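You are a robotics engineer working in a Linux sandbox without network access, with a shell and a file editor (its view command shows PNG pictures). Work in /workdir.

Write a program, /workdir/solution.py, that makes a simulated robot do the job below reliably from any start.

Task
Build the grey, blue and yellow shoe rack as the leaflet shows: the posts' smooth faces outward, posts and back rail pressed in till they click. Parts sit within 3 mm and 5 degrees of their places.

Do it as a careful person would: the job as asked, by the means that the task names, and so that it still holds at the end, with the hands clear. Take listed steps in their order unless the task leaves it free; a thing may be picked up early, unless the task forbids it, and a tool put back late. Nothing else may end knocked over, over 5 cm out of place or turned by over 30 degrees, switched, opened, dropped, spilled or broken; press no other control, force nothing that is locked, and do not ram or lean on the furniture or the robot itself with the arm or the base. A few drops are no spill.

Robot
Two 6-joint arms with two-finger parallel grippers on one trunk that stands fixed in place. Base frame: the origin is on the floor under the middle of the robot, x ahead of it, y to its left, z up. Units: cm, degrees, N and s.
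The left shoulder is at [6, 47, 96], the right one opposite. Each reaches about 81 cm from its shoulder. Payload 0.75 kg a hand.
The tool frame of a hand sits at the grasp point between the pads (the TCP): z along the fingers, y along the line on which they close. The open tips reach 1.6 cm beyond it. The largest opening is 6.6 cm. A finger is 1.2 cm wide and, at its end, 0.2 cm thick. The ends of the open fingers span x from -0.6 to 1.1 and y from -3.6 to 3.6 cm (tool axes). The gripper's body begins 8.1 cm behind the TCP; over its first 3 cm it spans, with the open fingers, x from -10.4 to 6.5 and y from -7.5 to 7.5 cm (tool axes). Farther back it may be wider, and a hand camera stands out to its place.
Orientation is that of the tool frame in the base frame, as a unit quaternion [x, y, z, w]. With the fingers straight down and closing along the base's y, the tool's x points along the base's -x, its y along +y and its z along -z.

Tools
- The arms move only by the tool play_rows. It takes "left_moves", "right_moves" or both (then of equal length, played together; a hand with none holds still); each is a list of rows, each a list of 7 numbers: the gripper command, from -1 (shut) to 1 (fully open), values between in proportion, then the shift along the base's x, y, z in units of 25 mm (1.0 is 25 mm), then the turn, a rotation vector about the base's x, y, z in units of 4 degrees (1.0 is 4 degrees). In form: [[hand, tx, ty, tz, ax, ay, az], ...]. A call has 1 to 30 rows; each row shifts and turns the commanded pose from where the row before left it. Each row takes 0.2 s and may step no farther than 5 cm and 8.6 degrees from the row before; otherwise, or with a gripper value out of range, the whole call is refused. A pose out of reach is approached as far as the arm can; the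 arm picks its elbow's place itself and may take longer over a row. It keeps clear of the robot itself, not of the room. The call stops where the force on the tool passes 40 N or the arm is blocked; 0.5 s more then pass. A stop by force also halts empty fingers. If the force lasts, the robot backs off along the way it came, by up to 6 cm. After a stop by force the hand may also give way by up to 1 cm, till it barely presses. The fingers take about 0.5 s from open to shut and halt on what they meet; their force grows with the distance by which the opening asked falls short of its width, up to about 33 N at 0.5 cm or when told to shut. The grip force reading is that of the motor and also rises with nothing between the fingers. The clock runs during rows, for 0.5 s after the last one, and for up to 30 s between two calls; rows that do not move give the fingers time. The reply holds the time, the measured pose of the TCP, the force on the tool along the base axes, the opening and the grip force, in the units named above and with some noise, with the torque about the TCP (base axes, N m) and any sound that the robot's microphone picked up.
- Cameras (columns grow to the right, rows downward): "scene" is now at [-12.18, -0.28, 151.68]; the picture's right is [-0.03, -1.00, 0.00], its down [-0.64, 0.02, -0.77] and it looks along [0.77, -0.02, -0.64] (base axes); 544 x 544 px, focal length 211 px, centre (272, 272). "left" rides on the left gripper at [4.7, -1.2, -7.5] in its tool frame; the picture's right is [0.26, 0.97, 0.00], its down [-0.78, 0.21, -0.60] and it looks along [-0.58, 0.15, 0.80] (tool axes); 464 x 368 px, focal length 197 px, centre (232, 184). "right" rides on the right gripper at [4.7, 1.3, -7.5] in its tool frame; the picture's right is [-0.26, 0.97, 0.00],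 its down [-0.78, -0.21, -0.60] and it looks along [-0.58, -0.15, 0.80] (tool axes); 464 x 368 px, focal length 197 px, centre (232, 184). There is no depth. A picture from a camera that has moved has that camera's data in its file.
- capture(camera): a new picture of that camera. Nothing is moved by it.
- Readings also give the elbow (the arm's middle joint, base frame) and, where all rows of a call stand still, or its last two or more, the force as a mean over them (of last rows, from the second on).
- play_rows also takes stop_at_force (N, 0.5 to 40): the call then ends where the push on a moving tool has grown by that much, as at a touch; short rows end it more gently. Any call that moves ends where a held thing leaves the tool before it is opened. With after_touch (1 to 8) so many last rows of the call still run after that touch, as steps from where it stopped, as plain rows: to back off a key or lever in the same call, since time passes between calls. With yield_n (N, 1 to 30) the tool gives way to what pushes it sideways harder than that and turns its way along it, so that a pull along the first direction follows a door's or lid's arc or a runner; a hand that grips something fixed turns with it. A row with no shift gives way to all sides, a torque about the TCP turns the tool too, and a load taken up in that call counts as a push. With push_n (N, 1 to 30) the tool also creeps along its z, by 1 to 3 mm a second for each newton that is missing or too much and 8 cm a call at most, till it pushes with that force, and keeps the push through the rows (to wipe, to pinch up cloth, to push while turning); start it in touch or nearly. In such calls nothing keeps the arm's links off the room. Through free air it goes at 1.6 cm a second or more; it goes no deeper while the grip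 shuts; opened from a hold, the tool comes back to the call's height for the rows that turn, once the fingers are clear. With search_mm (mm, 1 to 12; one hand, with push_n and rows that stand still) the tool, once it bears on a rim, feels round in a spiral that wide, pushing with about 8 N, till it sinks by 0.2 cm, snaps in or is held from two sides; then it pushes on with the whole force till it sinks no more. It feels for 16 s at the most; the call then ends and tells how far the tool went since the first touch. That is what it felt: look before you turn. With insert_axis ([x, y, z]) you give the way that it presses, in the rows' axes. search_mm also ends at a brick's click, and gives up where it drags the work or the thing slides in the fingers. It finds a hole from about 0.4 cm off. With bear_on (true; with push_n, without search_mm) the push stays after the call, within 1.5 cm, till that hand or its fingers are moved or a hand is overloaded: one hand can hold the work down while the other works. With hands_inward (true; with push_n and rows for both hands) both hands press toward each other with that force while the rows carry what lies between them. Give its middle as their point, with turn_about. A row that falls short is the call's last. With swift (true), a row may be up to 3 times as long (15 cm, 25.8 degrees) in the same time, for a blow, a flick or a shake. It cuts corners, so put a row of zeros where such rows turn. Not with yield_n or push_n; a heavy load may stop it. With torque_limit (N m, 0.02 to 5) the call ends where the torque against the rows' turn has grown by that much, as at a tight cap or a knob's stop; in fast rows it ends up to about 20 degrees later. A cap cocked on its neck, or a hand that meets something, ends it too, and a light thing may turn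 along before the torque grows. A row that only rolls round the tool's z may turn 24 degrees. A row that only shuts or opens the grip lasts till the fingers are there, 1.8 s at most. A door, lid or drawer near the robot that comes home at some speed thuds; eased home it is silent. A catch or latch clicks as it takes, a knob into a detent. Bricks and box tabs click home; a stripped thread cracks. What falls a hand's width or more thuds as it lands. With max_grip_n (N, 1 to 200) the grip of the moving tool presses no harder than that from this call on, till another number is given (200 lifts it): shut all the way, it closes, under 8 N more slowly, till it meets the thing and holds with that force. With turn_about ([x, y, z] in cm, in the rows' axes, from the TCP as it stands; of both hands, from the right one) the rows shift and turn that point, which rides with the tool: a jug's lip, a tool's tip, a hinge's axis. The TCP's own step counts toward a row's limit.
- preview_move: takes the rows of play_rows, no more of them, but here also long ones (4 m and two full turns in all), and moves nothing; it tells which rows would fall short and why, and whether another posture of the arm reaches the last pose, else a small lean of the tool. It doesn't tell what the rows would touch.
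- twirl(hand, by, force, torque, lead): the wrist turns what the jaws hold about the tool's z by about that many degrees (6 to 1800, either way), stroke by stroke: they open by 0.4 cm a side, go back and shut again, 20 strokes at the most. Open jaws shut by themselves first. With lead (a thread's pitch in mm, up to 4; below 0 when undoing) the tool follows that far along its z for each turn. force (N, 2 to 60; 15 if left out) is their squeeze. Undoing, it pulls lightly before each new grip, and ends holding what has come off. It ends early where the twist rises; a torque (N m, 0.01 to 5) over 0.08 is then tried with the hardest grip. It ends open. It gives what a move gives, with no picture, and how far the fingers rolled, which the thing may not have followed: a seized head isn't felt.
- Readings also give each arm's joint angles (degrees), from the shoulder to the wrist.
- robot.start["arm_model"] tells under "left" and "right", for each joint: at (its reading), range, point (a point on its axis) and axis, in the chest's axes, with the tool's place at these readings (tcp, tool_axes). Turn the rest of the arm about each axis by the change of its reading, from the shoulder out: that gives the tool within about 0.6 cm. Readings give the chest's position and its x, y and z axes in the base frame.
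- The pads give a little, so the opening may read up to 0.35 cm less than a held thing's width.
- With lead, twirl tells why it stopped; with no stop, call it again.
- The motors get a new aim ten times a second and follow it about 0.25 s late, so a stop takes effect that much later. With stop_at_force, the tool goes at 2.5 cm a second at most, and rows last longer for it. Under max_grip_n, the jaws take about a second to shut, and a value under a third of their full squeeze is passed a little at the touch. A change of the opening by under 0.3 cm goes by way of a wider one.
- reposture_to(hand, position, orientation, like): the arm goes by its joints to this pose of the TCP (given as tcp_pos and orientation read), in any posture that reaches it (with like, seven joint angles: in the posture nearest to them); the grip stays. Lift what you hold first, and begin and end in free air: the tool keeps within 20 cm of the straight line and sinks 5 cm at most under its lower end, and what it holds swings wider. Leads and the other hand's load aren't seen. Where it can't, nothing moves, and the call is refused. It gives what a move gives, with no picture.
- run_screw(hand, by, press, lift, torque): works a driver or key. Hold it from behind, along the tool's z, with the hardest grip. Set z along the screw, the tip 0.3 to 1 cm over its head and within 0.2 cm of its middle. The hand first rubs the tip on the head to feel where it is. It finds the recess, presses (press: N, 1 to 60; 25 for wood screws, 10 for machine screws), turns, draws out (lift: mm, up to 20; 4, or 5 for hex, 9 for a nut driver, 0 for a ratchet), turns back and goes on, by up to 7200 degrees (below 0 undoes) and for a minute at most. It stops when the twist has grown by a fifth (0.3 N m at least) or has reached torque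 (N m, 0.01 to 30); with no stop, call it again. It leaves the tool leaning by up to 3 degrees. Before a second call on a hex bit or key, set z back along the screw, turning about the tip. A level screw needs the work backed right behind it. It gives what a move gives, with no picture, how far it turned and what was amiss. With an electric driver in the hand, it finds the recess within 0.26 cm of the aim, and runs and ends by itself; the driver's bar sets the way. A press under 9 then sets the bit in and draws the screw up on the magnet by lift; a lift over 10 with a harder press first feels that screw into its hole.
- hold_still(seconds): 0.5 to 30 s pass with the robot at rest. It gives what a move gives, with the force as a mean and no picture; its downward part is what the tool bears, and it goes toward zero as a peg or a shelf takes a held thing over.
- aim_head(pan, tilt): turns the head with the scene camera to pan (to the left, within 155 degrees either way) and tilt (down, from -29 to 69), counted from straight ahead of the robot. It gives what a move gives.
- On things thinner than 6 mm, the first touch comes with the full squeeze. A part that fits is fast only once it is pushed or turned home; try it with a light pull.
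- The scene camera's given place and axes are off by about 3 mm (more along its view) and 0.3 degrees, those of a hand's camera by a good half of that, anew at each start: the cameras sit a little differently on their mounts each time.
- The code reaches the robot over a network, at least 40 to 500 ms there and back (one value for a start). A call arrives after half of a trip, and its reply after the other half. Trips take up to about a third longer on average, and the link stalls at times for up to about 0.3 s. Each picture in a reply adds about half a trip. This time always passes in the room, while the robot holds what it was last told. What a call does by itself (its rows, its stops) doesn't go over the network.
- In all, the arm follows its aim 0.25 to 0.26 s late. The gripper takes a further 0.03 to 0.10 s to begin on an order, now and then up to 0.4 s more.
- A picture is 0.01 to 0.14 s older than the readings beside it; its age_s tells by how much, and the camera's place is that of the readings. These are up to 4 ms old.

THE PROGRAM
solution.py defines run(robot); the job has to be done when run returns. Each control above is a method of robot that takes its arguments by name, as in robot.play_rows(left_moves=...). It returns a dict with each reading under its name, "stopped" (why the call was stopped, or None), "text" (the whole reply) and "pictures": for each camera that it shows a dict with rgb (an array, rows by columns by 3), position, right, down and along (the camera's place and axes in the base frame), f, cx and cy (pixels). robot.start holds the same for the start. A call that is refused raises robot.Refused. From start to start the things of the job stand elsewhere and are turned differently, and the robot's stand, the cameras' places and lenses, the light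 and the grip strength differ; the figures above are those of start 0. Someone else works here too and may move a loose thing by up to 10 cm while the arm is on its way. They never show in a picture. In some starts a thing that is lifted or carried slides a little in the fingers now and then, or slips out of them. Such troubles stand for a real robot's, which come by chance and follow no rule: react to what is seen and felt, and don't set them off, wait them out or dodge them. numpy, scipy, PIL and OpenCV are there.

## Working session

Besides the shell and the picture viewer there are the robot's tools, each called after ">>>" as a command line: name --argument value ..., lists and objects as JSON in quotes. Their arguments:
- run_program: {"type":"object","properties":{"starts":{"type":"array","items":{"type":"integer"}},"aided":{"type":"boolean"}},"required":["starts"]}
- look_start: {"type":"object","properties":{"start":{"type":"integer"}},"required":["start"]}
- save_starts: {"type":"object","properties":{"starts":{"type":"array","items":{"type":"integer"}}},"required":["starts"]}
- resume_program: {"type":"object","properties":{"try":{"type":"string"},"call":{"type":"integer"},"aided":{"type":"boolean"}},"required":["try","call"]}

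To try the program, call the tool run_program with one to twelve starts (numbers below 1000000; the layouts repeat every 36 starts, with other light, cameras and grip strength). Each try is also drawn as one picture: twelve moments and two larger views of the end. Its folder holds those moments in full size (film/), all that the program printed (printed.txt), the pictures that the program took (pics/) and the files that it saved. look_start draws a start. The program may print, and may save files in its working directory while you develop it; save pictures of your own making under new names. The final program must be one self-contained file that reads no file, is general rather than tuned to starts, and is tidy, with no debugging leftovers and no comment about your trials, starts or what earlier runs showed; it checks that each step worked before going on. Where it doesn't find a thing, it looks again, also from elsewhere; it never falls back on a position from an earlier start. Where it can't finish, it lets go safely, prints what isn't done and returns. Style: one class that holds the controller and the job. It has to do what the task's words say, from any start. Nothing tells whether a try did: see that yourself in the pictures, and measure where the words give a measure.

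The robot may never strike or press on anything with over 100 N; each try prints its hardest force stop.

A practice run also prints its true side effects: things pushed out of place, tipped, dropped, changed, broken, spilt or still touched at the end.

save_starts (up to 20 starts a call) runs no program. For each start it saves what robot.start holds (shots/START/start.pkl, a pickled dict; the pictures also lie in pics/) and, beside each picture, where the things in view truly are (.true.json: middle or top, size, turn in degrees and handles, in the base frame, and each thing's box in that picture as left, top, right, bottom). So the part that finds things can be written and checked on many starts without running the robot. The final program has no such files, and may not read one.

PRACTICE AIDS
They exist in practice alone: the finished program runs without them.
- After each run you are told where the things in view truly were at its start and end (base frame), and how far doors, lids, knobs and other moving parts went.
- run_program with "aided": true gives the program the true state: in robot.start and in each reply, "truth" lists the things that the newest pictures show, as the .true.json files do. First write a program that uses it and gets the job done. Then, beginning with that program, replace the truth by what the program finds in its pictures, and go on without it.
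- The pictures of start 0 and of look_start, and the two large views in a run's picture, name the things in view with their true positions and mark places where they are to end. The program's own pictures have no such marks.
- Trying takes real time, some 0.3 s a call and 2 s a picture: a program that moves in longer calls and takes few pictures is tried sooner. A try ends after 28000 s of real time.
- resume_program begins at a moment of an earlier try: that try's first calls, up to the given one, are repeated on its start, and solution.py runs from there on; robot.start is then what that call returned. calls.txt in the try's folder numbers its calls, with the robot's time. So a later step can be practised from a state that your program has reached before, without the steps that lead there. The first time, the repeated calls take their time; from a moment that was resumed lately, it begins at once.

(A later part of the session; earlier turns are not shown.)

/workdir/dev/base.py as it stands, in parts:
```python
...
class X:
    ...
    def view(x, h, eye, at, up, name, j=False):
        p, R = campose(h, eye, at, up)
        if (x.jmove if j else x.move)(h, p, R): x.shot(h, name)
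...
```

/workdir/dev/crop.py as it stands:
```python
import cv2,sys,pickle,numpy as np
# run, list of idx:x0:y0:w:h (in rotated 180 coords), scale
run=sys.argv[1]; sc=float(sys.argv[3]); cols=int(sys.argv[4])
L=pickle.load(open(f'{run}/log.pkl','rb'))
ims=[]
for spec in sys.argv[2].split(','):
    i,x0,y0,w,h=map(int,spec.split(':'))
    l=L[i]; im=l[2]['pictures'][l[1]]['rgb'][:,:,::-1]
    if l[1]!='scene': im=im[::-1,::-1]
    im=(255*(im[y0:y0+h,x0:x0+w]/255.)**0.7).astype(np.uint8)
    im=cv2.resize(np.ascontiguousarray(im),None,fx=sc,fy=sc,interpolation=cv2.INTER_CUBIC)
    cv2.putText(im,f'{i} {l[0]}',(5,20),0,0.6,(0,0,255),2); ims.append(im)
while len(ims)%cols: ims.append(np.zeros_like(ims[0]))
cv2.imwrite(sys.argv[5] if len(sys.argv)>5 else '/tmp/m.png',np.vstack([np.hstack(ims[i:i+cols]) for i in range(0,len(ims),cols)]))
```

View /tmp/m.png

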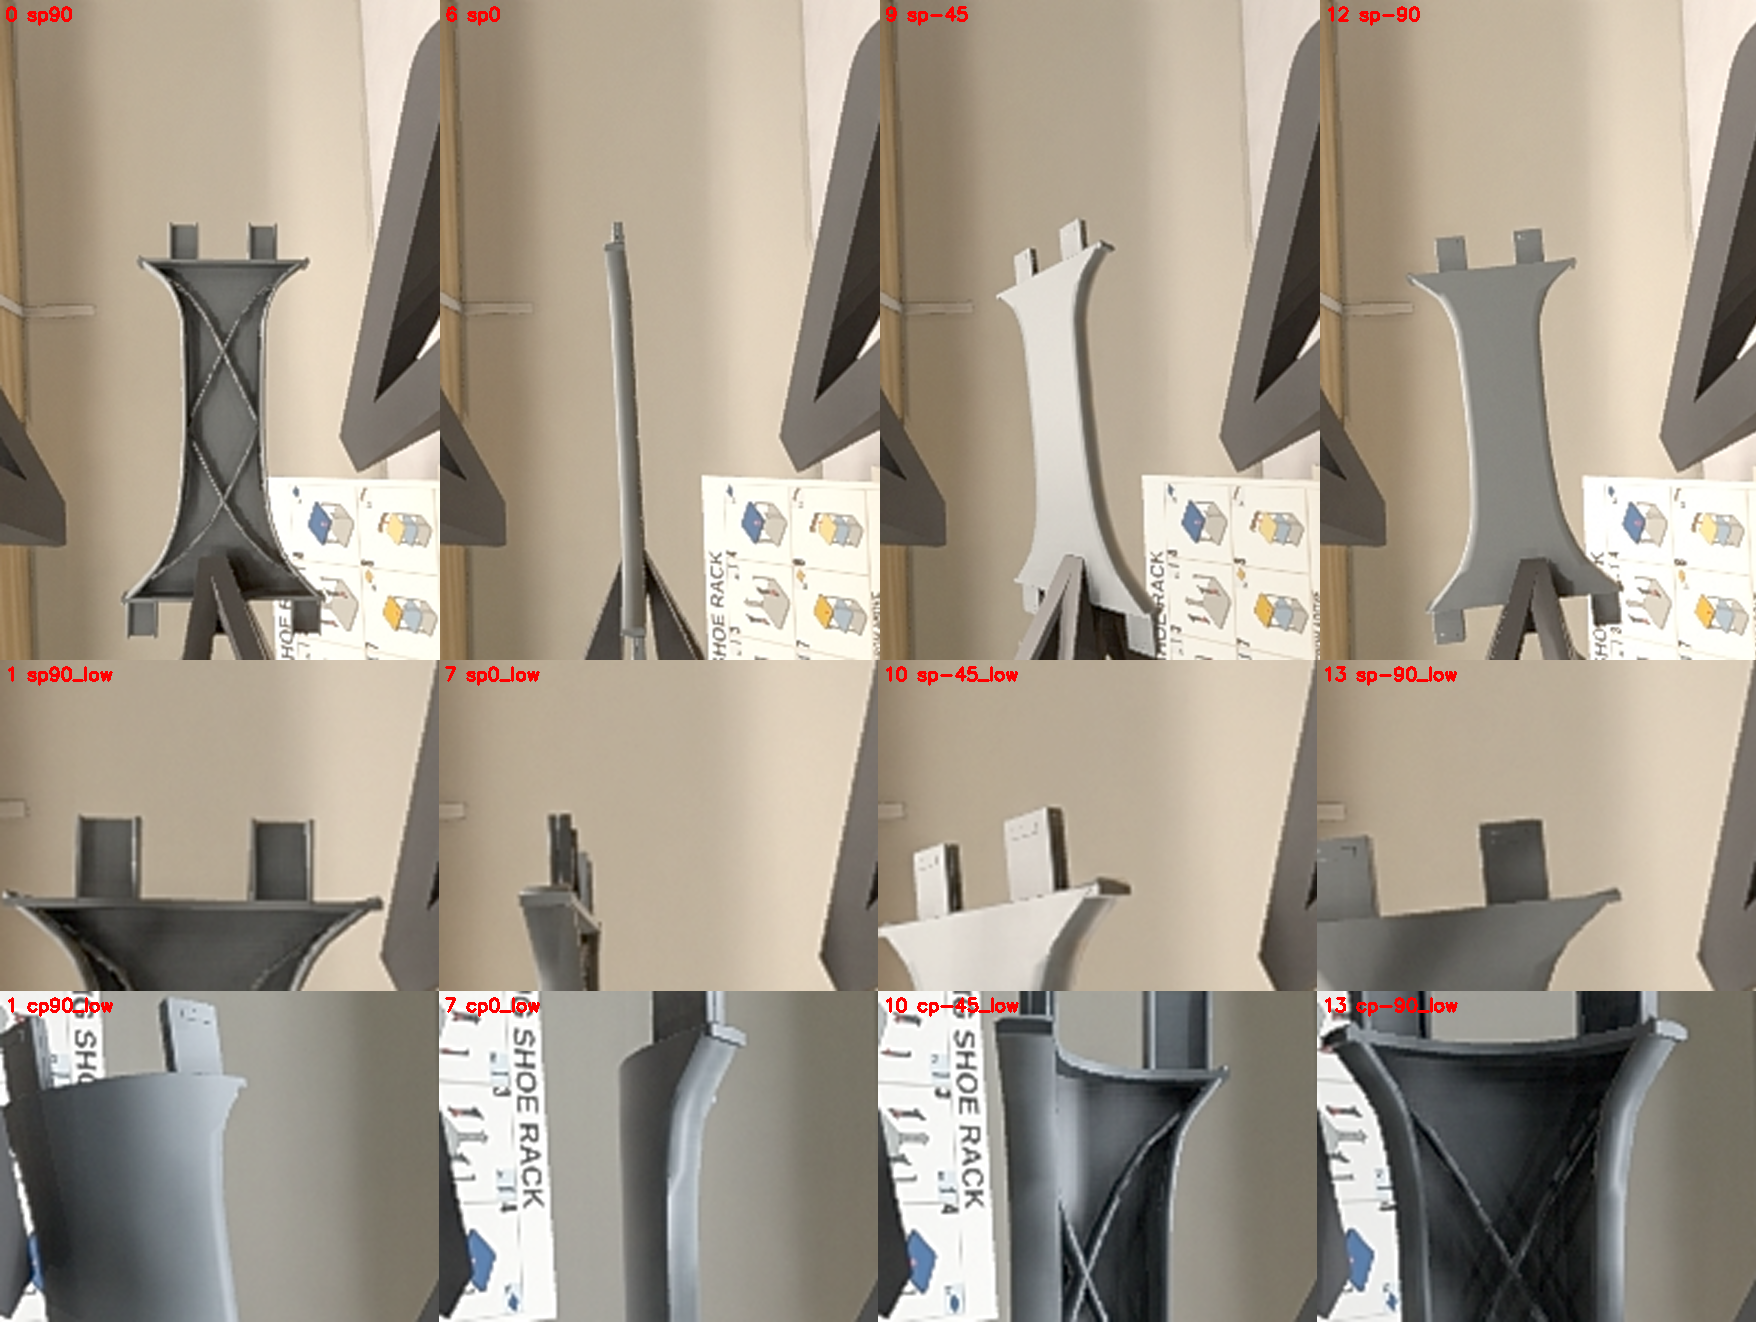

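```bash
cd /workdir; python3 dev/crop.py runs/006_start3 13:180:120:140:110,6:170:130:140:110,8:150:190:140:110,7:130:258:140:110,14:100:190:140:110,14:200:100:140:110 4.2 3 /tmp/a.png;  python3 dev/crop.py runs/006_start3 0:170:130:140:110,1:170:60:140:110,10:170:120:140:110 4.2 3 /tmp/b.png; python3 -c "
import cv2,numpy as np
I=[cv2.imread('/tmp/%s.png'%k) for k in 'ab'];w=min(i.shape[1] for i in I)
cv2.imwrite('/tmp/m.png',np.vstack([i[:,:w] for i in I]))
"
```

```text
(no output)
```

View /tmp/m.png

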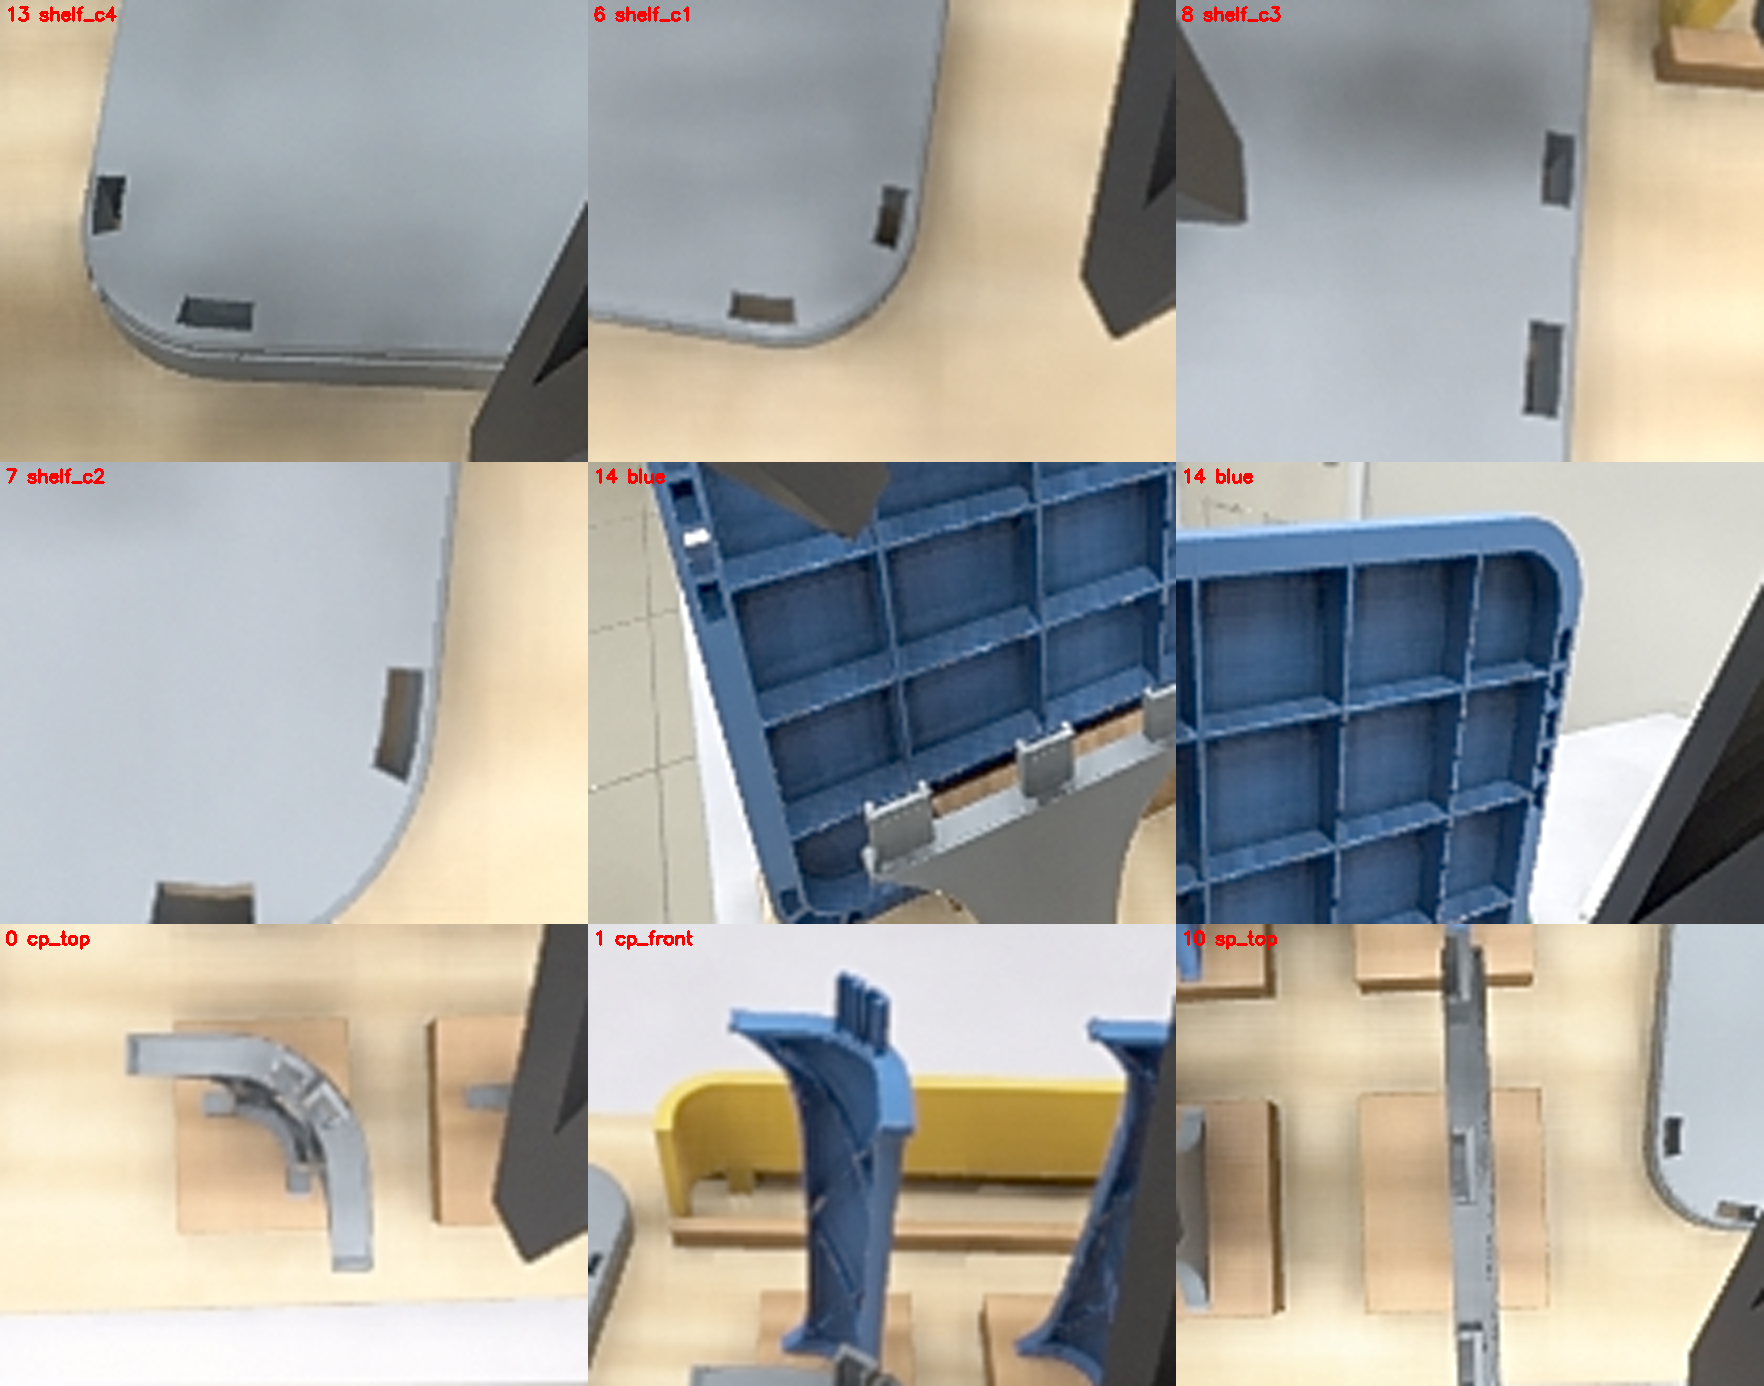

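```bash
mkdir -p /workdir/src; cd /workdir; cat > src/a_geom.py <<'EOF'
from types import SimpleNamespace as Rec

import cv2
import numpy as np
from scipy.spatial.transform import Rotation

EX, EY, EZ = np.eye(3)


# ---------------------------------------------------------------- poses

def rot(vector):
    """Rotation matrix of a rotation vector in degrees."""
    return cv2.Rodrigues(np.radians(np.asarray(vector, float)))[0]


def rotvec(matrix):
    return Rotation.from_matrix(matrix[:3, :3]).as_rotvec(degrees=True)


def frame(position=(0, 0, 0), rotation=None):
    T = np.eye(4)
    T[:3, 3] = position
    if rotation is not None:
        T[:3, :3] = rotation
    return T


def upright(x, y, z, yaw=0.0):
    return frame((x, y, z), rot((0, 0, yaw)))


def inv(T):
    return frame(-T[:3, :3].T @ T[:3, 3], T[:3, :3].T)


def apply(T, points):
    return np.asarray(points, float) @ T[:3, :3].T + T[:3, 3]


def moved(T, shift=(0, 0, 0), turn=(0, 0, 0), about=None):
    """T shifted and turned along the base axes; the turn is about its origin or the given point."""
    pivot = T[:3, 3] if about is None else np.asarray(about, float)
    R = rot(turn)
    return frame(pivot + R @ (T[:3, 3] - pivot) + shift, R @ T[:3, :3])


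def gap(A, B):
    """Shift (cm) and turn (degrees) that take pose A to pose B, in the base axes."""
    return B[:3, 3] - A[:3, 3], rotvec(B[:3, :3] @ A[:3, :3].T)


def norm(v):
    return np.linalg.norm(v, axis=-1)


def unit(v):
    v = np.asarray(v, float)
    return v / np.maximum(norm(v), 1e-12)[..., None]


def yaw_of(T):
    return np.degrees(np.arctan2(T[1, 0] - T[0, 1], T[0, 0] + T[1, 1]))


def tilt_of(T):
    return np.degrees(np.arccos(np.clip(T[2, 2], -1, 1)))


def wrap(angle):
    return (angle + 180) % 360 - 180


# ---------------------------------------------------------------- meshes

def loft(rings):
    """Closed surface through a stack of rings; ring points i and -1-i face each other."""
    rings = np.asarray(rings, float)
    n, m = rings.shape[:2]
    faces = []
    for k in range(n - 1):
        for i in range(m):
            a, b = k * m + i, k * m + (i + 1) % m
            faces += [(a, b, b + m), (a, b + m, a + m)]
    top = (n - 1) * m
    for i in range(m // 2 - 1):
        a, b, c, d = i, i + 1, m - 2 - i, m - 1 - i
        faces += [(a, c, b), (a, d, c), (top + a, top + b, top + c), (top + a, top + c, top + d)]
    V, F = rings.reshape(-1, 3), np.array(faces)
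    if np.einsum('ij,ij', V[F[:, 0]], np.cross(V[F[:, 1]], V[F[:, 2]])) < 0:
        F = F[:, ::-1]
    return V, F


def prism(outline, z0, z1):
    return loft([[(x, y, z) for x, y in outline] for z in (z0, z1)])


def block(x0, x1, y0, y1, z0, z1):
    return prism([(x0, y0), (x1, y0), (x1, y1), (x0, y1)], z0, z1)


def mesh(pieces, marks=()):
    """Triangles with their edges; marks are outlines of dark openings, counter-clockwise from outside."""
    starts = np.cumsum([0] + [len(v) for v, _ in pieces])
    V = np.vstack([v for v, _ in pieces])
    F = np.vstack([f + s for (_, f), s in zip(pieces, starts)])
    N = unit(np.cross(V[F[:, 1]] - V[F[:, 0]], V[F[:, 2]] - V[F[:, 0]]))
    owner = {(a, b): k for k, f in enumerate(F.tolist()) for a, b in zip(f, f[1:] + f[:1])}
    E = np.array([(a, b, k, owner[b, a]) for (a, b), k in owner.items() if a < b])
    left, right = N[E[:, 2]], N[E[:, 3]]
    bend = np.sum(left * right, 1)
    convex = np.sum(np.cross(left, right) * (V[E[:, 1]] - V[E[:, 0]]), 1) > 0
    keep = convex & (bend < 0.99999)
    ends, left, right, sharp = V[E[keep, :2]], left[keep], right[keep], bend[keep] < 0.6
    index = E[keep, :2]
    is_mark = np.zeros(len(ends), bool)
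    for outline in marks:
        P = np.asarray(outline, float)
        up = np.tile(unit(np.cross(P[1] - P[0], P[2] - P[1])), (len(P), 1))
        ids = len(V) + np.arange(len(P))
        V = np.vstack([V, P])
        index = np.vstack([index, np.column_stack([ids, np.roll(ids, -1)])])
        left, right = np.vstack([left, up]), np.vstack([right, up])
        sharp, is_mark = np.append(sharp, [True] * len(P)), np.append(is_mark, [True] * len(P))
    return Rec(V=V, F=F, N=N, index=index, left=left, right=right, sharp=sharp, mark=is_mark)
EOF
cat > dev/shapes.py <<'EOF'
def bend(s, inset, radius):
    """point of the corner line (outer faces on x=0 and y=0, corner towards +x+y) at arc length s from the middle"""
    s = np.asarray(s, float); q = radius * np.pi / 4
    a = np.clip(s, -q, q) / radius + np.pi / 4
    r = radius - inset; extra = s - np.clip(s, -q, q)
    return np.stack([-radius + r * np.cos(a) - extra * np.sin(a), -radius + r * np.sin(a) + extra * np.cos(a)], -1)

KZ = np.array([0, 0.012, 0.035, 0.07, 0.11, 0.16, 0.25, 0.45, 0.62, 0.74, 0.82, 0.88, 0.93, 0.965, 0.988, 1.0])
def post(P, corner):
    place = (lambda s, d: bend(s, d, P['R'])) if corner else (lambda s, d: np.stack([-d + 0 * np.asarray(s, float), np.asarray(s, float)], -1))
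    H, t = P['H'], P['t']
    W = [P['w0'], P['w0']] + [P['w%d' % i] for i in range(2, 14)] + [P['w15'], P['w15']]
    rings = []
    u = np.linspace(-1, 1, 9 if corner else 2)
    for z, w in zip(KZ * H, W):
        c = P['c']
        s = u * (w - c)
        if corner:
            q = min(P['R'] * np.pi / 4, w - c - 0.02)
            s = np.r_[-(w - c), np.linspace(-q, q, 7), w - c]
        outer = np.vstack([place(-w, c), place(s, 0), place(w, c)])
        inner = place(np.r_[-w, s, w], t)
        rings.append(np.column_stack([np.vstack([outer, inner[::-1]]), np.full(2 * len(outer), z)]))
    pieces = [loft(rings)]
    def peg(s, hw, d0, d1, z0, z1):
        return prism([place(s - hw, d0), place(s + hw, d0), place(s + hw, d1), place(s - hw, d1)], z0, z1)
    for sg in (-1, 1): pieces.append(peg(sg * P['ps'], P['pw'], P['pd0'], P['pd1'], -P['pl'], 0))
    for s in ([0] if corner else [-P['ts'], 0, P['ts']]): pieces.append(peg(s, P['tw'], P['td0'], P['td1'], H, 15.9 - P['pl']))
    return mesh(pieces)
SIDE = dict(H=13.2, t=0.75, c=0.15, pl=1.4, ps=1.55, pw=0.55, pd0=0.22, pd1=0.58, ts=3.15, tw=0.55, td0=0.22, td1=0.58, w0=3.3, w15=3.85,
            **{'w%d' % i: w for i, w in zip(range(2, 14), [2.7, 2.15, 1.8, 1.65, 1.55, 1.55, 1.62, 1.8, 2.05, 2.4, 2.9, 3.35])})
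CORNER = dict(R=3.0, H=13.2, t=0.7, c=0.15, pl=1.4, ps=2.1, pw=0.55, pd0=0.22, pd1=0.58, tw=0.7, td0=0.2, td1=0.55, w0=3.1, w15=3.75,
            **{'w%d' % i: w for i, w in zip(range(2, 14), [2.7, 2.3, 2.05, 1.95, 1.9, 1.9, 1.9, 2.0, 2.15, 2.4, 2.85, 3.3])})

def rounded(a, b, R, inset, n=7):
    s = np.linspace(-1, 1, n) * R * np.pi / 4
    c = bend(s, inset, R) + (a, b)
    return np.vstack([c, (c * (-1, 1))[::-1], -c, (c * (1, -1))[::-1]])
def shelf(P):
    a, b, R = P['a'], P['b'], P['R']
    rings = [np.column_stack([rounded(a, b, R, i), np.full(28, z)]) for z, i in ((-1.7, 0), (-P['sz'], 0), (0, P['si']))]
    marks = []
    for sx in (1, -1):
        outl = []
        for s in (-P['cs'], P['cs']):
            outl.append(np.array([bend(s + k * P['cw'], d, R) + (a, b) for k, d in ((-1, P['d0']), (1, P['d0']), (1, P['d1']), (-1, P['d1']))]))
        for y in (P['hy'] - P['hs'], P['hy'] + P['hs']):
            outl.append(np.array([(a - d, y + k * P['hw']) for k, d in ((-1, P['d0']), (1, P['d0']), (1, P['d1']), (-1, P['d1']))]))
        for o in outl: marks.append(np.column_stack([(o * (sx, 1))[::sx], np.zeros(4)]))
    return mesh([loft(rings)], marks)
SHELF = dict(a=12.6, b=13.1, R=3.1, sz=0.2, si=0.1, cs=2.2, cw=0.62, d0=0.33, d1=0.85, hy=-7.0, hs=1.55, hw=0.6)
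EOF
cat > src/b_see.py <<'EOF'


# ---------------------------------------------------------------- fitting meshes to pictures

def unknown(T, shift, turn):
    """A pose to be estimated, with the spread expected of it (cm and degrees, along its own axes)."""
    return Rec(T=T.copy(), prior=T.copy(), spread=np.r_[np.ones(3) * shift, np.ones(3) * turn])


def chained(chain):
    T = np.eye(4)
    for link in chain:
        T = T @ getattr(link, 'T', link) if isinstance(link, Rec) else T @ link
    return T


def pixels(view, points):
    """Picture coordinates of points given in the camera's frame."""
    return points[..., :2] / np.maximum(points[..., 2:], 0.05) * view.f + view.centre


def lookup(image, uv):
    uv = uv.astype(np.float32)
    return cv2.remap(image, uv[..., 0], uv[..., 1], cv2.INTER_LINEAR, borderMode=cv2.BORDER_REPLICATE)


def outline(view, shape, T, spacing):
    """Points along the edges of a mesh (at pose T in the camera's frame) that face the camera."""
    eye = inv(T)[:3, 3]
    A, B = shape.V[shape.index[:, 0]], shape.V[shape.index[:, 1]]
    front_l, front_r = np.sum((eye - A) * shape.left, 1) > 0, np.sum((eye - A) * shape.right, 1) > 0
    rim = front_l != front_r
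    a, b = apply(T, A), apply(T, B)
    edges = np.flatnonzero((rim | (shape.sharp & front_l)) & (np.maximum(a[:, 2], b[:, 2]) > 2))
    a, b = a[edges], b[edges]
    length = norm(np.cross(b - a, unit(a + b))) * view.f / np.maximum((a[:, 2] + b[:, 2]) / 2, 5)
    count = np.diff(np.floor(np.r_[0, np.cumsum(length)] / spacing + 0.5)).astype(int)
    edge = np.repeat(edges, count)
    t = (np.arange(count.sum()) - np.repeat(np.cumsum(count) - count, count) + 0.5) / np.repeat(count, count)
    point = A[edge] + t[:, None] * (B - A)[edge]
    along = unit(B - A)[edge] * np.where(front_l[edge], 1, -1)[:, None]
    kind = np.where(shape.mark[edge], 2, np.where(rim[edge], 0, 1))
    return Rec(point=point, along=along, kind=kind, edge=edge, t=t)


def placed(view, T, samples):
    """Depth, picture position and outward picture normal of outline points."""
    X = apply(T, samples.point)
    uv = pixels(view, X)
    tangent = unit(pixels(view, X + 0.01 * samples.along @ T[:3, :3].T) - uv)
    return X, uv, np.column_stack([-tangent[:, 1], tangent[:, 0]])


def depth_at(view, shape, T, uv):
    """Depth of the mesh's nearest face along the rays through the pixels; inf where they miss it."""
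    depth = np.full(len(uv), np.inf)
    tri = apply(T, shape.V)[shape.F]
    normal = shape.N @ T[:3, :3].T
    offset = np.sum(normal * tri[:, 0], 1)
    keep = (offset < 0) & (tri[:, :, 2].max(1) > 0)
    if not keep.any():
        return depth
    tri, normal, offset = tri[keep], normal[keep], offset[keep]
    some = np.arange(len(uv))
    if tri[:, :, 2].min() > 0.5:
        corners = pixels(view, tri).reshape(-1, 2)
        some = np.flatnonzero(np.all((uv >= corners.min(0)) & (uv <= corners.max(0)), 1))
    rays = np.column_stack([(uv[some] - view.centre) / view.f, np.ones(len(some))]).astype(np.float32)
    sides = np.cross(np.roll(tri, -1, 1), tri).astype(np.float32)
    hit = (rays @ sides[:, 0].T >= 0) & (rays @ sides[:, 1].T >= 0) & (rays @ sides[:, 2].T >= 0)
    i, k = np.nonzero(hit)
    np.minimum.at(depth, some[i], offset[k] / np.minimum(np.sum(rays[i] * normal[k], 1), -1e-9))
    return depth


def select(samples, keep):
    return Rec(**{name: value[keep] for name, value in vars(samples).items()})
EOF
cat > dev/fitshape.py <<'EOF'
import pickle,sys
exec(open('src/a_geom.py').read()); exec(open('src/b_see.py').read()); exec(open('dev/shapes.py').read())
np.set_printoptions(precision=3,suppress=True,linewidth=170)
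def mkview(p):
    rgb=p['rgb']; v=Rec(rgb=rgb,f=p['f'],centre=np.array([p['cx']-0.5,p['cy']-0.5]))
    R=np.column_stack([p['right'],p['down'],p['along']]); U,_,Vt=np.linalg.svd(R)
    v.T=frame(p['position'],U@Vt)
    v.img=np.sqrt(rgb.astype(np.float32)/255); v.free=np.ones(rgb.shape[:2],np.float32)
    return v
def vis(v,shape,T,sp=3,others=()):
    s=outline(v,shape,T,sp); X,uv,n=placed(v,T,s)
    h,w=v.rgb.shape[:2]
    ok=(uv[:,0]>3)&(uv[:,0]<w-4)&(uv[:,1]>3)&(uv[:,1]<h-4)&(X[:,2]>2)
    d=depth_at(v,shape,T,uv+n*0.3*(s.kind==0)[:,None])
    ok&=d>X[:,2]-0.2
    for sh,To in others: ok&=depth_at(v,sh,To,uv)>X[:,2]
    ok&=lookup(v.free,uv[None])[0]>0.9
    return select(s,ok)
def measure(v,uv,n,r):
    o=np.arange(-r-1,r+1.01,0.5); t=np.column_stack([n[:,1],-n[:,0]])
    P=uv[:,None]+o[None,:,None]*n[:,None]
    c=(lookup(v.img,P)+lookup(v.img,P+t[:,None])+lookup(v.img,P-t[:,None]))/3
    g=norm(c[:,2:]-c[:,:-2]); o=o[1:-1]
    pk=(g[:,1:-1]>=g[:,2:])&(g[:,1:-1]>=g[:,:-2])
    sc=np.minimum(g[:,1:-1],0.1)*pk*np.exp(-0.5*(o[1:-1]/(0.7*r))**2)
    k=sc.argmax(1)+1; i=np.arange(len(k))
    a,b,c=g[i,k-1],g[i,k],g[i,k+1]
    return o[k]+0.5*0.5*(a-c)/np.minimum(a-2*b+c,-1e-6), np.clip((sc.max(1)-0.012)/0.04,0,1)
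def draw(v,items,sc=3,box=None):
    im=(255*(v.rgb[:,:,::-1]/255.)**0.75).astype(np.uint8)
    im=cv2.resize(im,None,fx=sc,fy=sc,interpolation=cv2.INTER_CUBIC)
    U=[]
    for shape,T in items:
        s=vis(v,shape,T,1.5); X,uv,n=placed(v,T,s); U.append(uv)
        for p,k in zip(uv,s.kind): cv2.circle(im,tuple(np.round((p+0.5)*sc-0.5).astype(int)),1 if sc>3 else 0,[(0,0,255),(0,255,0),(255,0,255)][k],-1)
    if box:
        U=np.vstack(U); c=(U.min(0)+U.max(0))/2*sc if len(U) else np.zeros(2)
        im=cv2.getRectSubPix(im,box,tuple(float(round(x)) for x in c))
    return np.ascontiguousarray(im[::-1,::-1])
def search(v,shape,T,sig,n=3000,blur=2.0,seed=0):
    rng=np.random.default_rng(seed)
    g=cv2.GaussianBlur(v.img,(0,0),1.0); gx=cv2.Sobel(g,-1,1,0)/8; gy=cv2.Sobel(g,-1,0,1)/8
    for blur,k in ((4,1),(3,0.5),(2,0.25),(1,0.12)):
        maps=np.stack([cv2.GaussianBlur(np.minimum(norm(gx*np.cos(a)+gy*np.sin(a)),0.03)-0.6*np.minimum(norm(-gx*np.sin(a)+gy*np.cos(a)),0.03),(0,0),blur)*v.free for a in np.arange(8)*np.pi/8])
        s=vis(v,shape,T,4); s=select(s,s.kind!=1); X,uv,nn=placed(v,T,s); c=X.mean(0)
        b=np.round(np.arctan2(nn[:,1],nn[:,0])/np.pi*8).astype(int)%8
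        d=rng.normal(size=(n,6))*sig*k; d[0]=0
        R=Rotation.from_rotvec(d[:,3:],degrees=True).as_matrix()
        U=np.round(pixels(v,np.einsum('hij,nj->hni',R,X-c)+c+d[:,None,:3])).astype(int)
        sc=maps[b[None],np.clip(U[...,1],0,367),np.clip(U[...,0],0,463)].mean(1)
        j=sc.argmax(); T=moved(T,d[j,:3],d[j,3:],c)
    return T
def bundle(make,P,names,views,Ts,sched=(5,4,3,3,2,2,2,1.5,1.5,1.5),psig=0.3,crease=0.3):
    P=dict(P); P0=dict(P); nv=len(views); m=len(names)
    for r in sched:
        shape=make(P); dV=[(make({**P,k:P[k]+1e-4}).V-shape.V)/1e-4 for k in names]
        Js,rs,ws=[],[],[]
        for j,(v,T) in enumerate(zip(views,Ts)):
            s=vis(v,shape,T,2); X,uv,n=placed(v,T,s); d,w=measure(v,uv,n,r); w=w*np.where(s.kind==1,crease,1)
            g=np.column_stack([n,-np.sum(n*X[:,:2],1)/X[:,2]])*v.f/X[:,2:]
            J=np.zeros((len(d),m+6*nv)); J[:,m+6*j:m+6*j+3]=g; J[:,m+6*j+3:m+6*j+6]=np.radians(np.cross(X-T[:3,3],g))
            ia,ib=shape.index[s.edge].T
            for k in range(m): J[:,k]=np.sum(((dV[k][ia]*(1-s.t[:,None])+dV[k][ib]*s.t[:,None])@T[:3,:3].T)*g,1)
            Js.append(J);rs.append(d);ws.append(w)
        J=np.vstack(Js);d=np.concatenate(rs);w0=np.concatenate(ws); x=np.zeros(J.shape[1])
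        L=np.r_[np.full(m,1/psig**2),np.tile([1,1,1,.05,.05,.05],nv)]; x0=np.r_[[P0[k]-P[k] for k in names],np.zeros(6*nv)]
        for it in range(6):
            e=d-J@x; w=w0/(1+(e/(0.25*r))**2)**(1 if it<2 else 2)
            A=(J*w[:,None]).T@J+np.diag(L); x=np.linalg.solve(A,(J*w[:,None]).T@d+L*x0)
        for k,nm in enumerate(names): P[nm]+=x[k]
        for j in range(nv): Ts[j]=moved(Ts[j],x[m+6*j:m+6*j+3],x[m+6*j+3:m+6*j+6])
    e=d-J@x; print('rms',np.sqrt(np.sum(w*e*e)/w.sum()),'inl',np.mean(np.abs(e[w0>0.5])<0.6))
    sd=np.sqrt(np.diag(np.linalg.inv(A)))*0.5
    print({k:(round(float(P[k]),3),round(float(sd[i]),3)) for i,k in enumerate(names)})
    return P
def sheet(ims,cols,path='/tmp/m.png'):
    ims=list(ims)
    while len(ims)%cols: ims.append(np.zeros_like(ims[0]))
    cv2.imwrite(path,np.vstack([np.hstack(ims[i:i+cols]) for i in range(0,len(ims),cols)]))
def tool(r,h): return frame(r[h+'_tcp_pos'],Rotation.from_quat(r[h+'_orientation']).as_matrix())
EOF
cat > /tmp/f1.py <<'EOF'
exec(open('dev/fitshape.py').read())
corner=sys.argv[1]=='c'
L=pickle.load(open('runs/010_start%d/log.pkl'%(3 if corner else 5),'rb'))
h='right' if corner else 'left'
DOWN=rot((0,180,0))
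G=inv(frame([34.9,-33,89],rot((0,0,45))@DOWN))@upright(36.3,-34.4,76.5,-90) if corner else inv(frame([35,24.4,89],DOWN))@upright(35,24,76.5,-90)
P=CORNER if corner else SIDE; make=lambda P:post(P,corner)
views=[];Ts=[]
hand=mesh([block(-1.2,1.2,-1.5,1.5,-9,1.0)])
for i in range(18):
    l=L[i]; v=mkview(l[2]['pictures'][l[1]]); Th=inv(v.T)@tool(l[3],h); T=Th@G
    T=search(v,make(P),T,np.array([1.2,1.2,1.0,3,3,3]),6000)
    views.append(v);Ts.append(T)
bundle(make,P,[],views,Ts,sched=(6,5,4,3))
P=bundle(make,P,list(P),views,Ts)
pickle.dump((P,Ts),open('/tmp/fit_%s.pkl'%sys.argv[1],'wb'))
sheet([draw(v,[(make(P),T)],2.4,(290,560)) for v,T in zip(views,Ts)],6)
EOF
python3 /tmp/f1.py s
```

```text
rms 0.331166738373301 inl 0.7443814735196405
{}
rms 0.16685999632888365 inl 0.9136258660508083
{'H': (13.204, 0.01), 't': (0.648, 0.02), 'c': (0.15, 0.15), 'pl': (1.432, 0.006), 'ps': (1.559, 0.004), 'pw': (0.561, 0.003), 'pd0': (0.201, 0.015), 'pd1': (0.555, 0.016), 'ts': (3.117, 0.006), 'tw': (0.551, 0.004), 'td0': (0.153, 0.015), 'td1': (0.558, 0.016), 'w0': (3.342, 0.023), 'w15': (3.784, 0.017), 'w2': (2.7, 0.15), 'w3': (2.15, 0.15), 'w4': (1.8, 0.15), 'w5': (1.65, 0.15), 'w6': (1.55, 0.15), 'w7': (1.55, 0.15), 'w8': (1.62, 0.15), 'w9': (1.8, 0.15), 'w10': (2.05, 0.15), 'w11': (2.4, 0.15), 'w12': (2.9, 0.15), 'w13': (3.35, 0.15)}
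```

View /tmp/m.png

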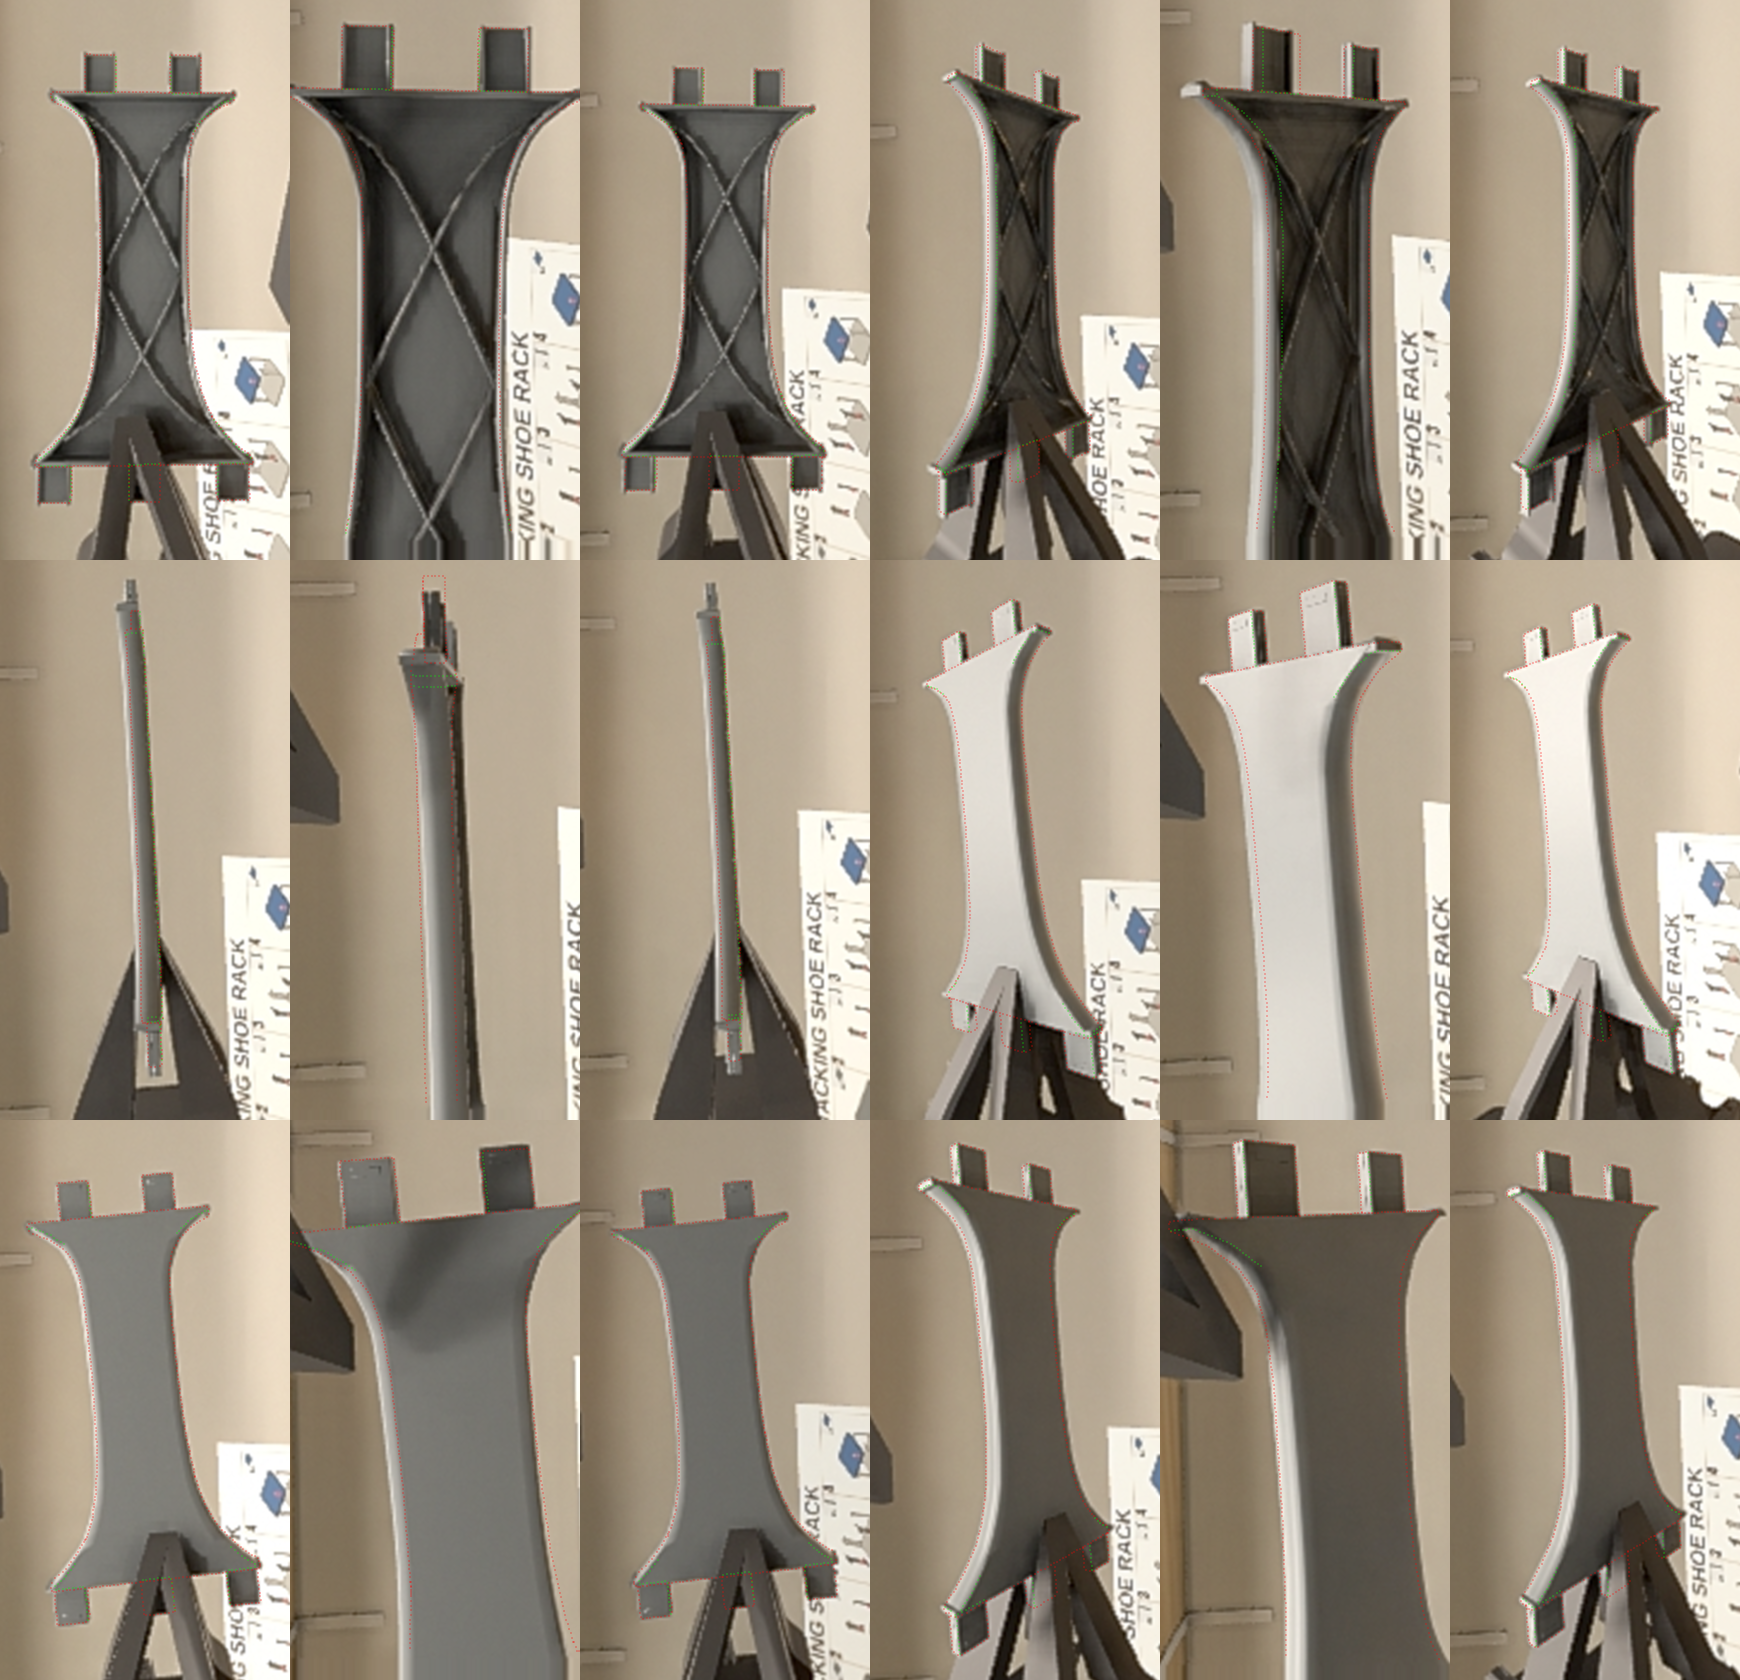

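```bash
cd /workdir; cat > /tmp/t.py <<'EOF'
exec(open('dev/fitshape.py').read())
P,Ts=pickle.load(open('/tmp/fit_s.pkl','rb'))
L=pickle.load(open('runs/010_start5/log.pkl','rb'))
v=mkview(L[0][2]['pictures'][L[0][1]]); sh=post(P,False)
s=vis(v,sh,Ts[0],2); X,uv,n=placed(v,Ts[0],s); d,w=measure(v,uv,n,2)
print(np.column_stack([s.point,s.kind,n,d,w])[::12])
print(np.abs(post({**P,'w6':1.6},False).V-sh.V).max())
EOF
python3 /tmp/t.py
```

```text
[[-0.648  3.342  0.079  0.    -1.     0.014  0.125  1.   ]
 [-0.648  1.33   0.     0.    -0.008  1.     0.092  1.   ]
 [-0.648 -0.798  0.     0.    -0.008  1.    -0.151  1.   ]
 [-0.648 -2.926  0.     0.    -0.008  1.     0.272  1.   ]
 [-0.648  2.941  0.348  1.     0.419  0.908 -0.625  1.   ]
 [-0.15   2.242  0.847  0.    -0.639 -0.769  0.633  1.   ]
 [-0.15  -2.219  0.867  0.     0.64  -0.768 -0.366  1.   ]
 [-0.15  -2.019  1.122  0.     0.831 -0.556 -0.079  1.   ]
 [-0.15  -1.706  1.865  0.     0.975 -0.223  0.235  1.   ]
 [-0.648 -1.592  2.806  0.     0.997 -0.083  0.11   1.   ]
 [-0.648  1.55   4.869  0.    -1.     0.008  0.774  1.   ]
 [-0.648 -1.55   4.269  0.     1.     0.002 -0.131  1.   ]
 [-0.648  1.563  6.374  0.    -0.999  0.039  0.481  1.   ]
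 [-0.648 -1.558  6.182  0.     0.999  0.033 -0.823  1.   ]
 [-0.648 -1.618  8.107  0.     0.999  0.033 -0.22   1.   ]
 [-0.648 -1.67   8.627  0.     0.993  0.114 -0.728  1.   ]
 [-0.648  2.029 10.74   0.    -0.972  0.236 -0.116  1.   ]
 [-0.648  2.365 11.541  0.    -0.914  0.407  0.251  1.   ]
 [-0.15   2.587 11.867  0.    -0.797  0.604 -0.148  1.   ]
 [-0.15  -2.45  11.686  0.     0.802  0.597 -0.762  1.   ]
 [-0.648 -2.956 12.338  1.     0.724  0.69  -0.548  1.   ]
 [-0.648  3.712 12.995  1.     0.573 -0.82  -0.394  1.   ]
 [-0.648  3.552 13.204  0.    -0.014 -1.     0.5    0.592]
 [-0.648  1.569 13.204  0.    -0.014 -1.    -0.161  1.   ]
 [-0.648 -0.413 13.204  0.    -0.014 -1.    -0.634  1.   ]
 [-0.648 -2.395 13.204  0.    -0.014 -1.     0.052  1.   ]
 [-0.201 -0.998 -0.716  0.    -1.    -0.    -0.498  1.   ]
 [-0.555 -1.238 -1.432  0.    -0.01   1.    -0.16   1.   ]
 [-0.555 -2.12  -0.102  0.     1.     0.004 -0.237  1.   ]
 [-0.555  2.12  -0.448  0.    -1.     0.01  -0.079  1.   ]
 [-0.555  0.998 -0.806  1.     1.    -0.007 -0.516  1.   ]
 [-0.555  2.027  0.     1.    -0.008  1.    -1.479  1.   ]
 [-0.558 -2.566 13.475  1.     1.     0.005 -0.454  1.   ]
 [-0.558 -3.589 13.204  1.     0.014  1.    -0.48   1.   ]
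 [-0.558 -3.209 14.468  0.    -0.016 -1.    -0.085  1.   ]
 [-0.558  0.092 13.204  1.     0.014  1.     0.934  0.   ]
 [-0.153 -0.551 13.656  0.     1.    -0.001 -0.979  0.128]
 [-0.558 -0.472 14.468  0.    -0.016 -1.     0.414  1.   ]
 [-0.558  2.841 13.204  1.     0.014  1.    -0.503  1.   ]
 [-0.153  2.566 14.017  0.     1.    -0.011 -0.104  1.   ]]
0.050000000000000044
```

```bash
cd /workdir; cat > /tmp/t.py <<'EOF'
exec(open('dev/fitshape.py').read())
P,Ts=pickle.load(open('/tmp/fit_s.pkl','rb'))
L=pickle.load(open('runs/010_start5/log.pkl','rb'))
v=mkview(L[0][2]['pictures'][L[0][1]]); sh=post(P,False)
make=lambda P:post(P,False)
s=vis(v,sh,Ts[0],2)
ia,ib=sh.index[s.edge].T
print(np.unique(ia),np.unique(ib), len(sh.V))
dV=(make({**P,'w6':P['w6']+1e-4}).V-sh.V)/1e-4
print(np.nonzero(dV))
print(np.abs(sh.V[ia]*(1-s.t[:,None])+sh.V[ib]*s.t[:,None]-s.point).max())
bundle(make,P,['w6','c'],[v],[Ts[0]],sched=(2,))
EOF
python3 /tmp/t.py
```

```text
[  4   5   6   7   8  11  12  15  16  19  20  23  24  27  28  31  32  36  39  44  47  52  55  60  63  68  71  76  79  80  84  87  88  91  92  95  96  99 100 103 104 107
 108 111 112 115 116 119 124 125 126 129 130 131 134 136 138 139 142 145 146 147 149 150 152 154 155 156 158 160 162 163 164 166] [  5   6   7  12  15  16  19  20  23  24  27  28  31  32  35  36  39  40  44  47  52  55  60  63  68  71  76  79  84  87  88  92  95  96  99 100 103 104 107 108 111 112
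 115 116 119 124 125 126 127 130 131 133 134 135 139 140 142 143 147 149 150 151 155 156 158 159 163 164 166 167] 168
(array([48, 49, 50, 51, 52, 53, 54, 55]), array([1, 1, 1, 1, 1, 1, 1, 1]))
1.7763568394002505e-15
rms 0.24947094206903556 inl 0.8431952662721893
{'w6': (1.547, 0.014), 'c': (0.208, 0.065)}
```

```bash
cd /workdir; cat > /tmp/t.py <<'EOF'
exec(open('dev/fitshape.py').read())
P,Ts=pickle.load(open('/tmp/fit_s.pkl','rb'))
L=pickle.load(open('runs/010_start5/log.pkl','rb'))
vs=[mkview(l[2]['pictures'][l[1]]) for l in L[:18]]
make=lambda P:post(P,False)
print(P)
bundle(make,P,['w6','c'],vs,Ts,sched=(2,))
bundle(make,P,list(P),vs,Ts,sched=(2,))
bundle(make,P,list(P),vs,Ts,sched=(2,1.5))
EOF
python3 /tmp/t.py
```

```text
{'H': np.float64(13.204351618905422), 't': np.float64(0.6476959206247459), 'c': np.float64(0.1500000000001412), 'pl': np.float64(1.432163877850127), 'ps': np.float64(1.5590544628247216), 'pw': np.float64(0.56139152655283), 'pd0': np.float64(0.2007920518499611), 'pd1': np.float64(0.5551560744353954), 'ts': np.float64(3.116874357951789), 'tw': np.float64(0.5508605735911982), 'td0': np.float64(0.1530653880681941), 'td1': np.float64(0.5579925104218291), 'w0': np.float64(3.341756060342748), 'w15': np.float64(3.78447259292517), 'w2': np.float64(2.7), 'w3': np.float64(2.15), 'w4': np.float64(1.8), 'w5': np.float64(1.65), 'w6': np.float64(1.55), 'w7': np.float64(1.55), 'w8': np.float64(1.62), 'w9': np.float64(1.8), 'w10': np.float64(2.05), 'w11': np.float64(2.4), 'w12': np.float64(2.9), 'w13': np.float64(3.35)}
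rms 0.23908838357661105 inl 0.7969325153374233
{'w6': (1.582, 0.004), 'c': (-0.002, 0.006)}
rms 0.23034269107934485 inl 0.803542345276873
{'H': (13.18, 0.007), 't': (0.684, 0.006), 'c': (0.002, 0.008), 'pl': (1.437, 0.004), 'ps': (1.565, 0.003), 'pw': (0.561, 0.003), 'pd0': (0.205, 0.007), 'pd1': (0.573, 0.007), 'ts': (3.113, 0.005), 'tw': (0.547, 0.004), 'td0': (0.186, 0.009), 'td1': (0.588, 0.009), 'w0': (3.318, 0.01), 'w15': (3.786, 0.01), 'w2': (2.679, 0.013), 'w3': (2.205, 0.011), 'w4': (1.796, 0.01), 'w5': (1.643, 0.007), 'w6': (1.57, 0.005), 'w7': (1.535, 0.004), 'w8': (1.588, 0.005), 'w9': (1.743, 0.005), 'w10': (2.027, 0.009), 'w11': (2.365, 0.011), 'w12': (2.887, 0.015), 'w13': (3.313, 0.02)}
rms 0.1838833765991601 inl 0.8558319738988581
{'H': (13.164, 0.007), 't': (0.708, 0.006), 'c': (-0.053, 0.008), 'pl': (1.437, 0.004), 'ps': (1.553, 0.003), 'pw': (0.56, 0.003), 'pd0': (0.221, 0.007), 'pd1': (0.581, 0.009), 'ts': (3.114, 0.005), 'tw': (0.55, 0.005), 'td0': (0.201, 0.009), 'td1': (0.573, 0.01), 'w0': (3.304, 0.011), 'w15': (3.793, 0.01), 'w2': (2.654, 0.012), 'w3': (2.203, 0.01), 'w4': (1.821, 0.015), 'w5': (1.651, 0.007), 'w6': (1.561, 0.004), 'w7': (1.523, 0.004), 'w8': (1.577, 0.005), 'w9': (1.726, 0.006), 'w10': (2.013, 0.008), 'w11': (2.359, 0.011), 'w12': (2.868, 0.016), 'w13': (3.286, 0.021)}
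```

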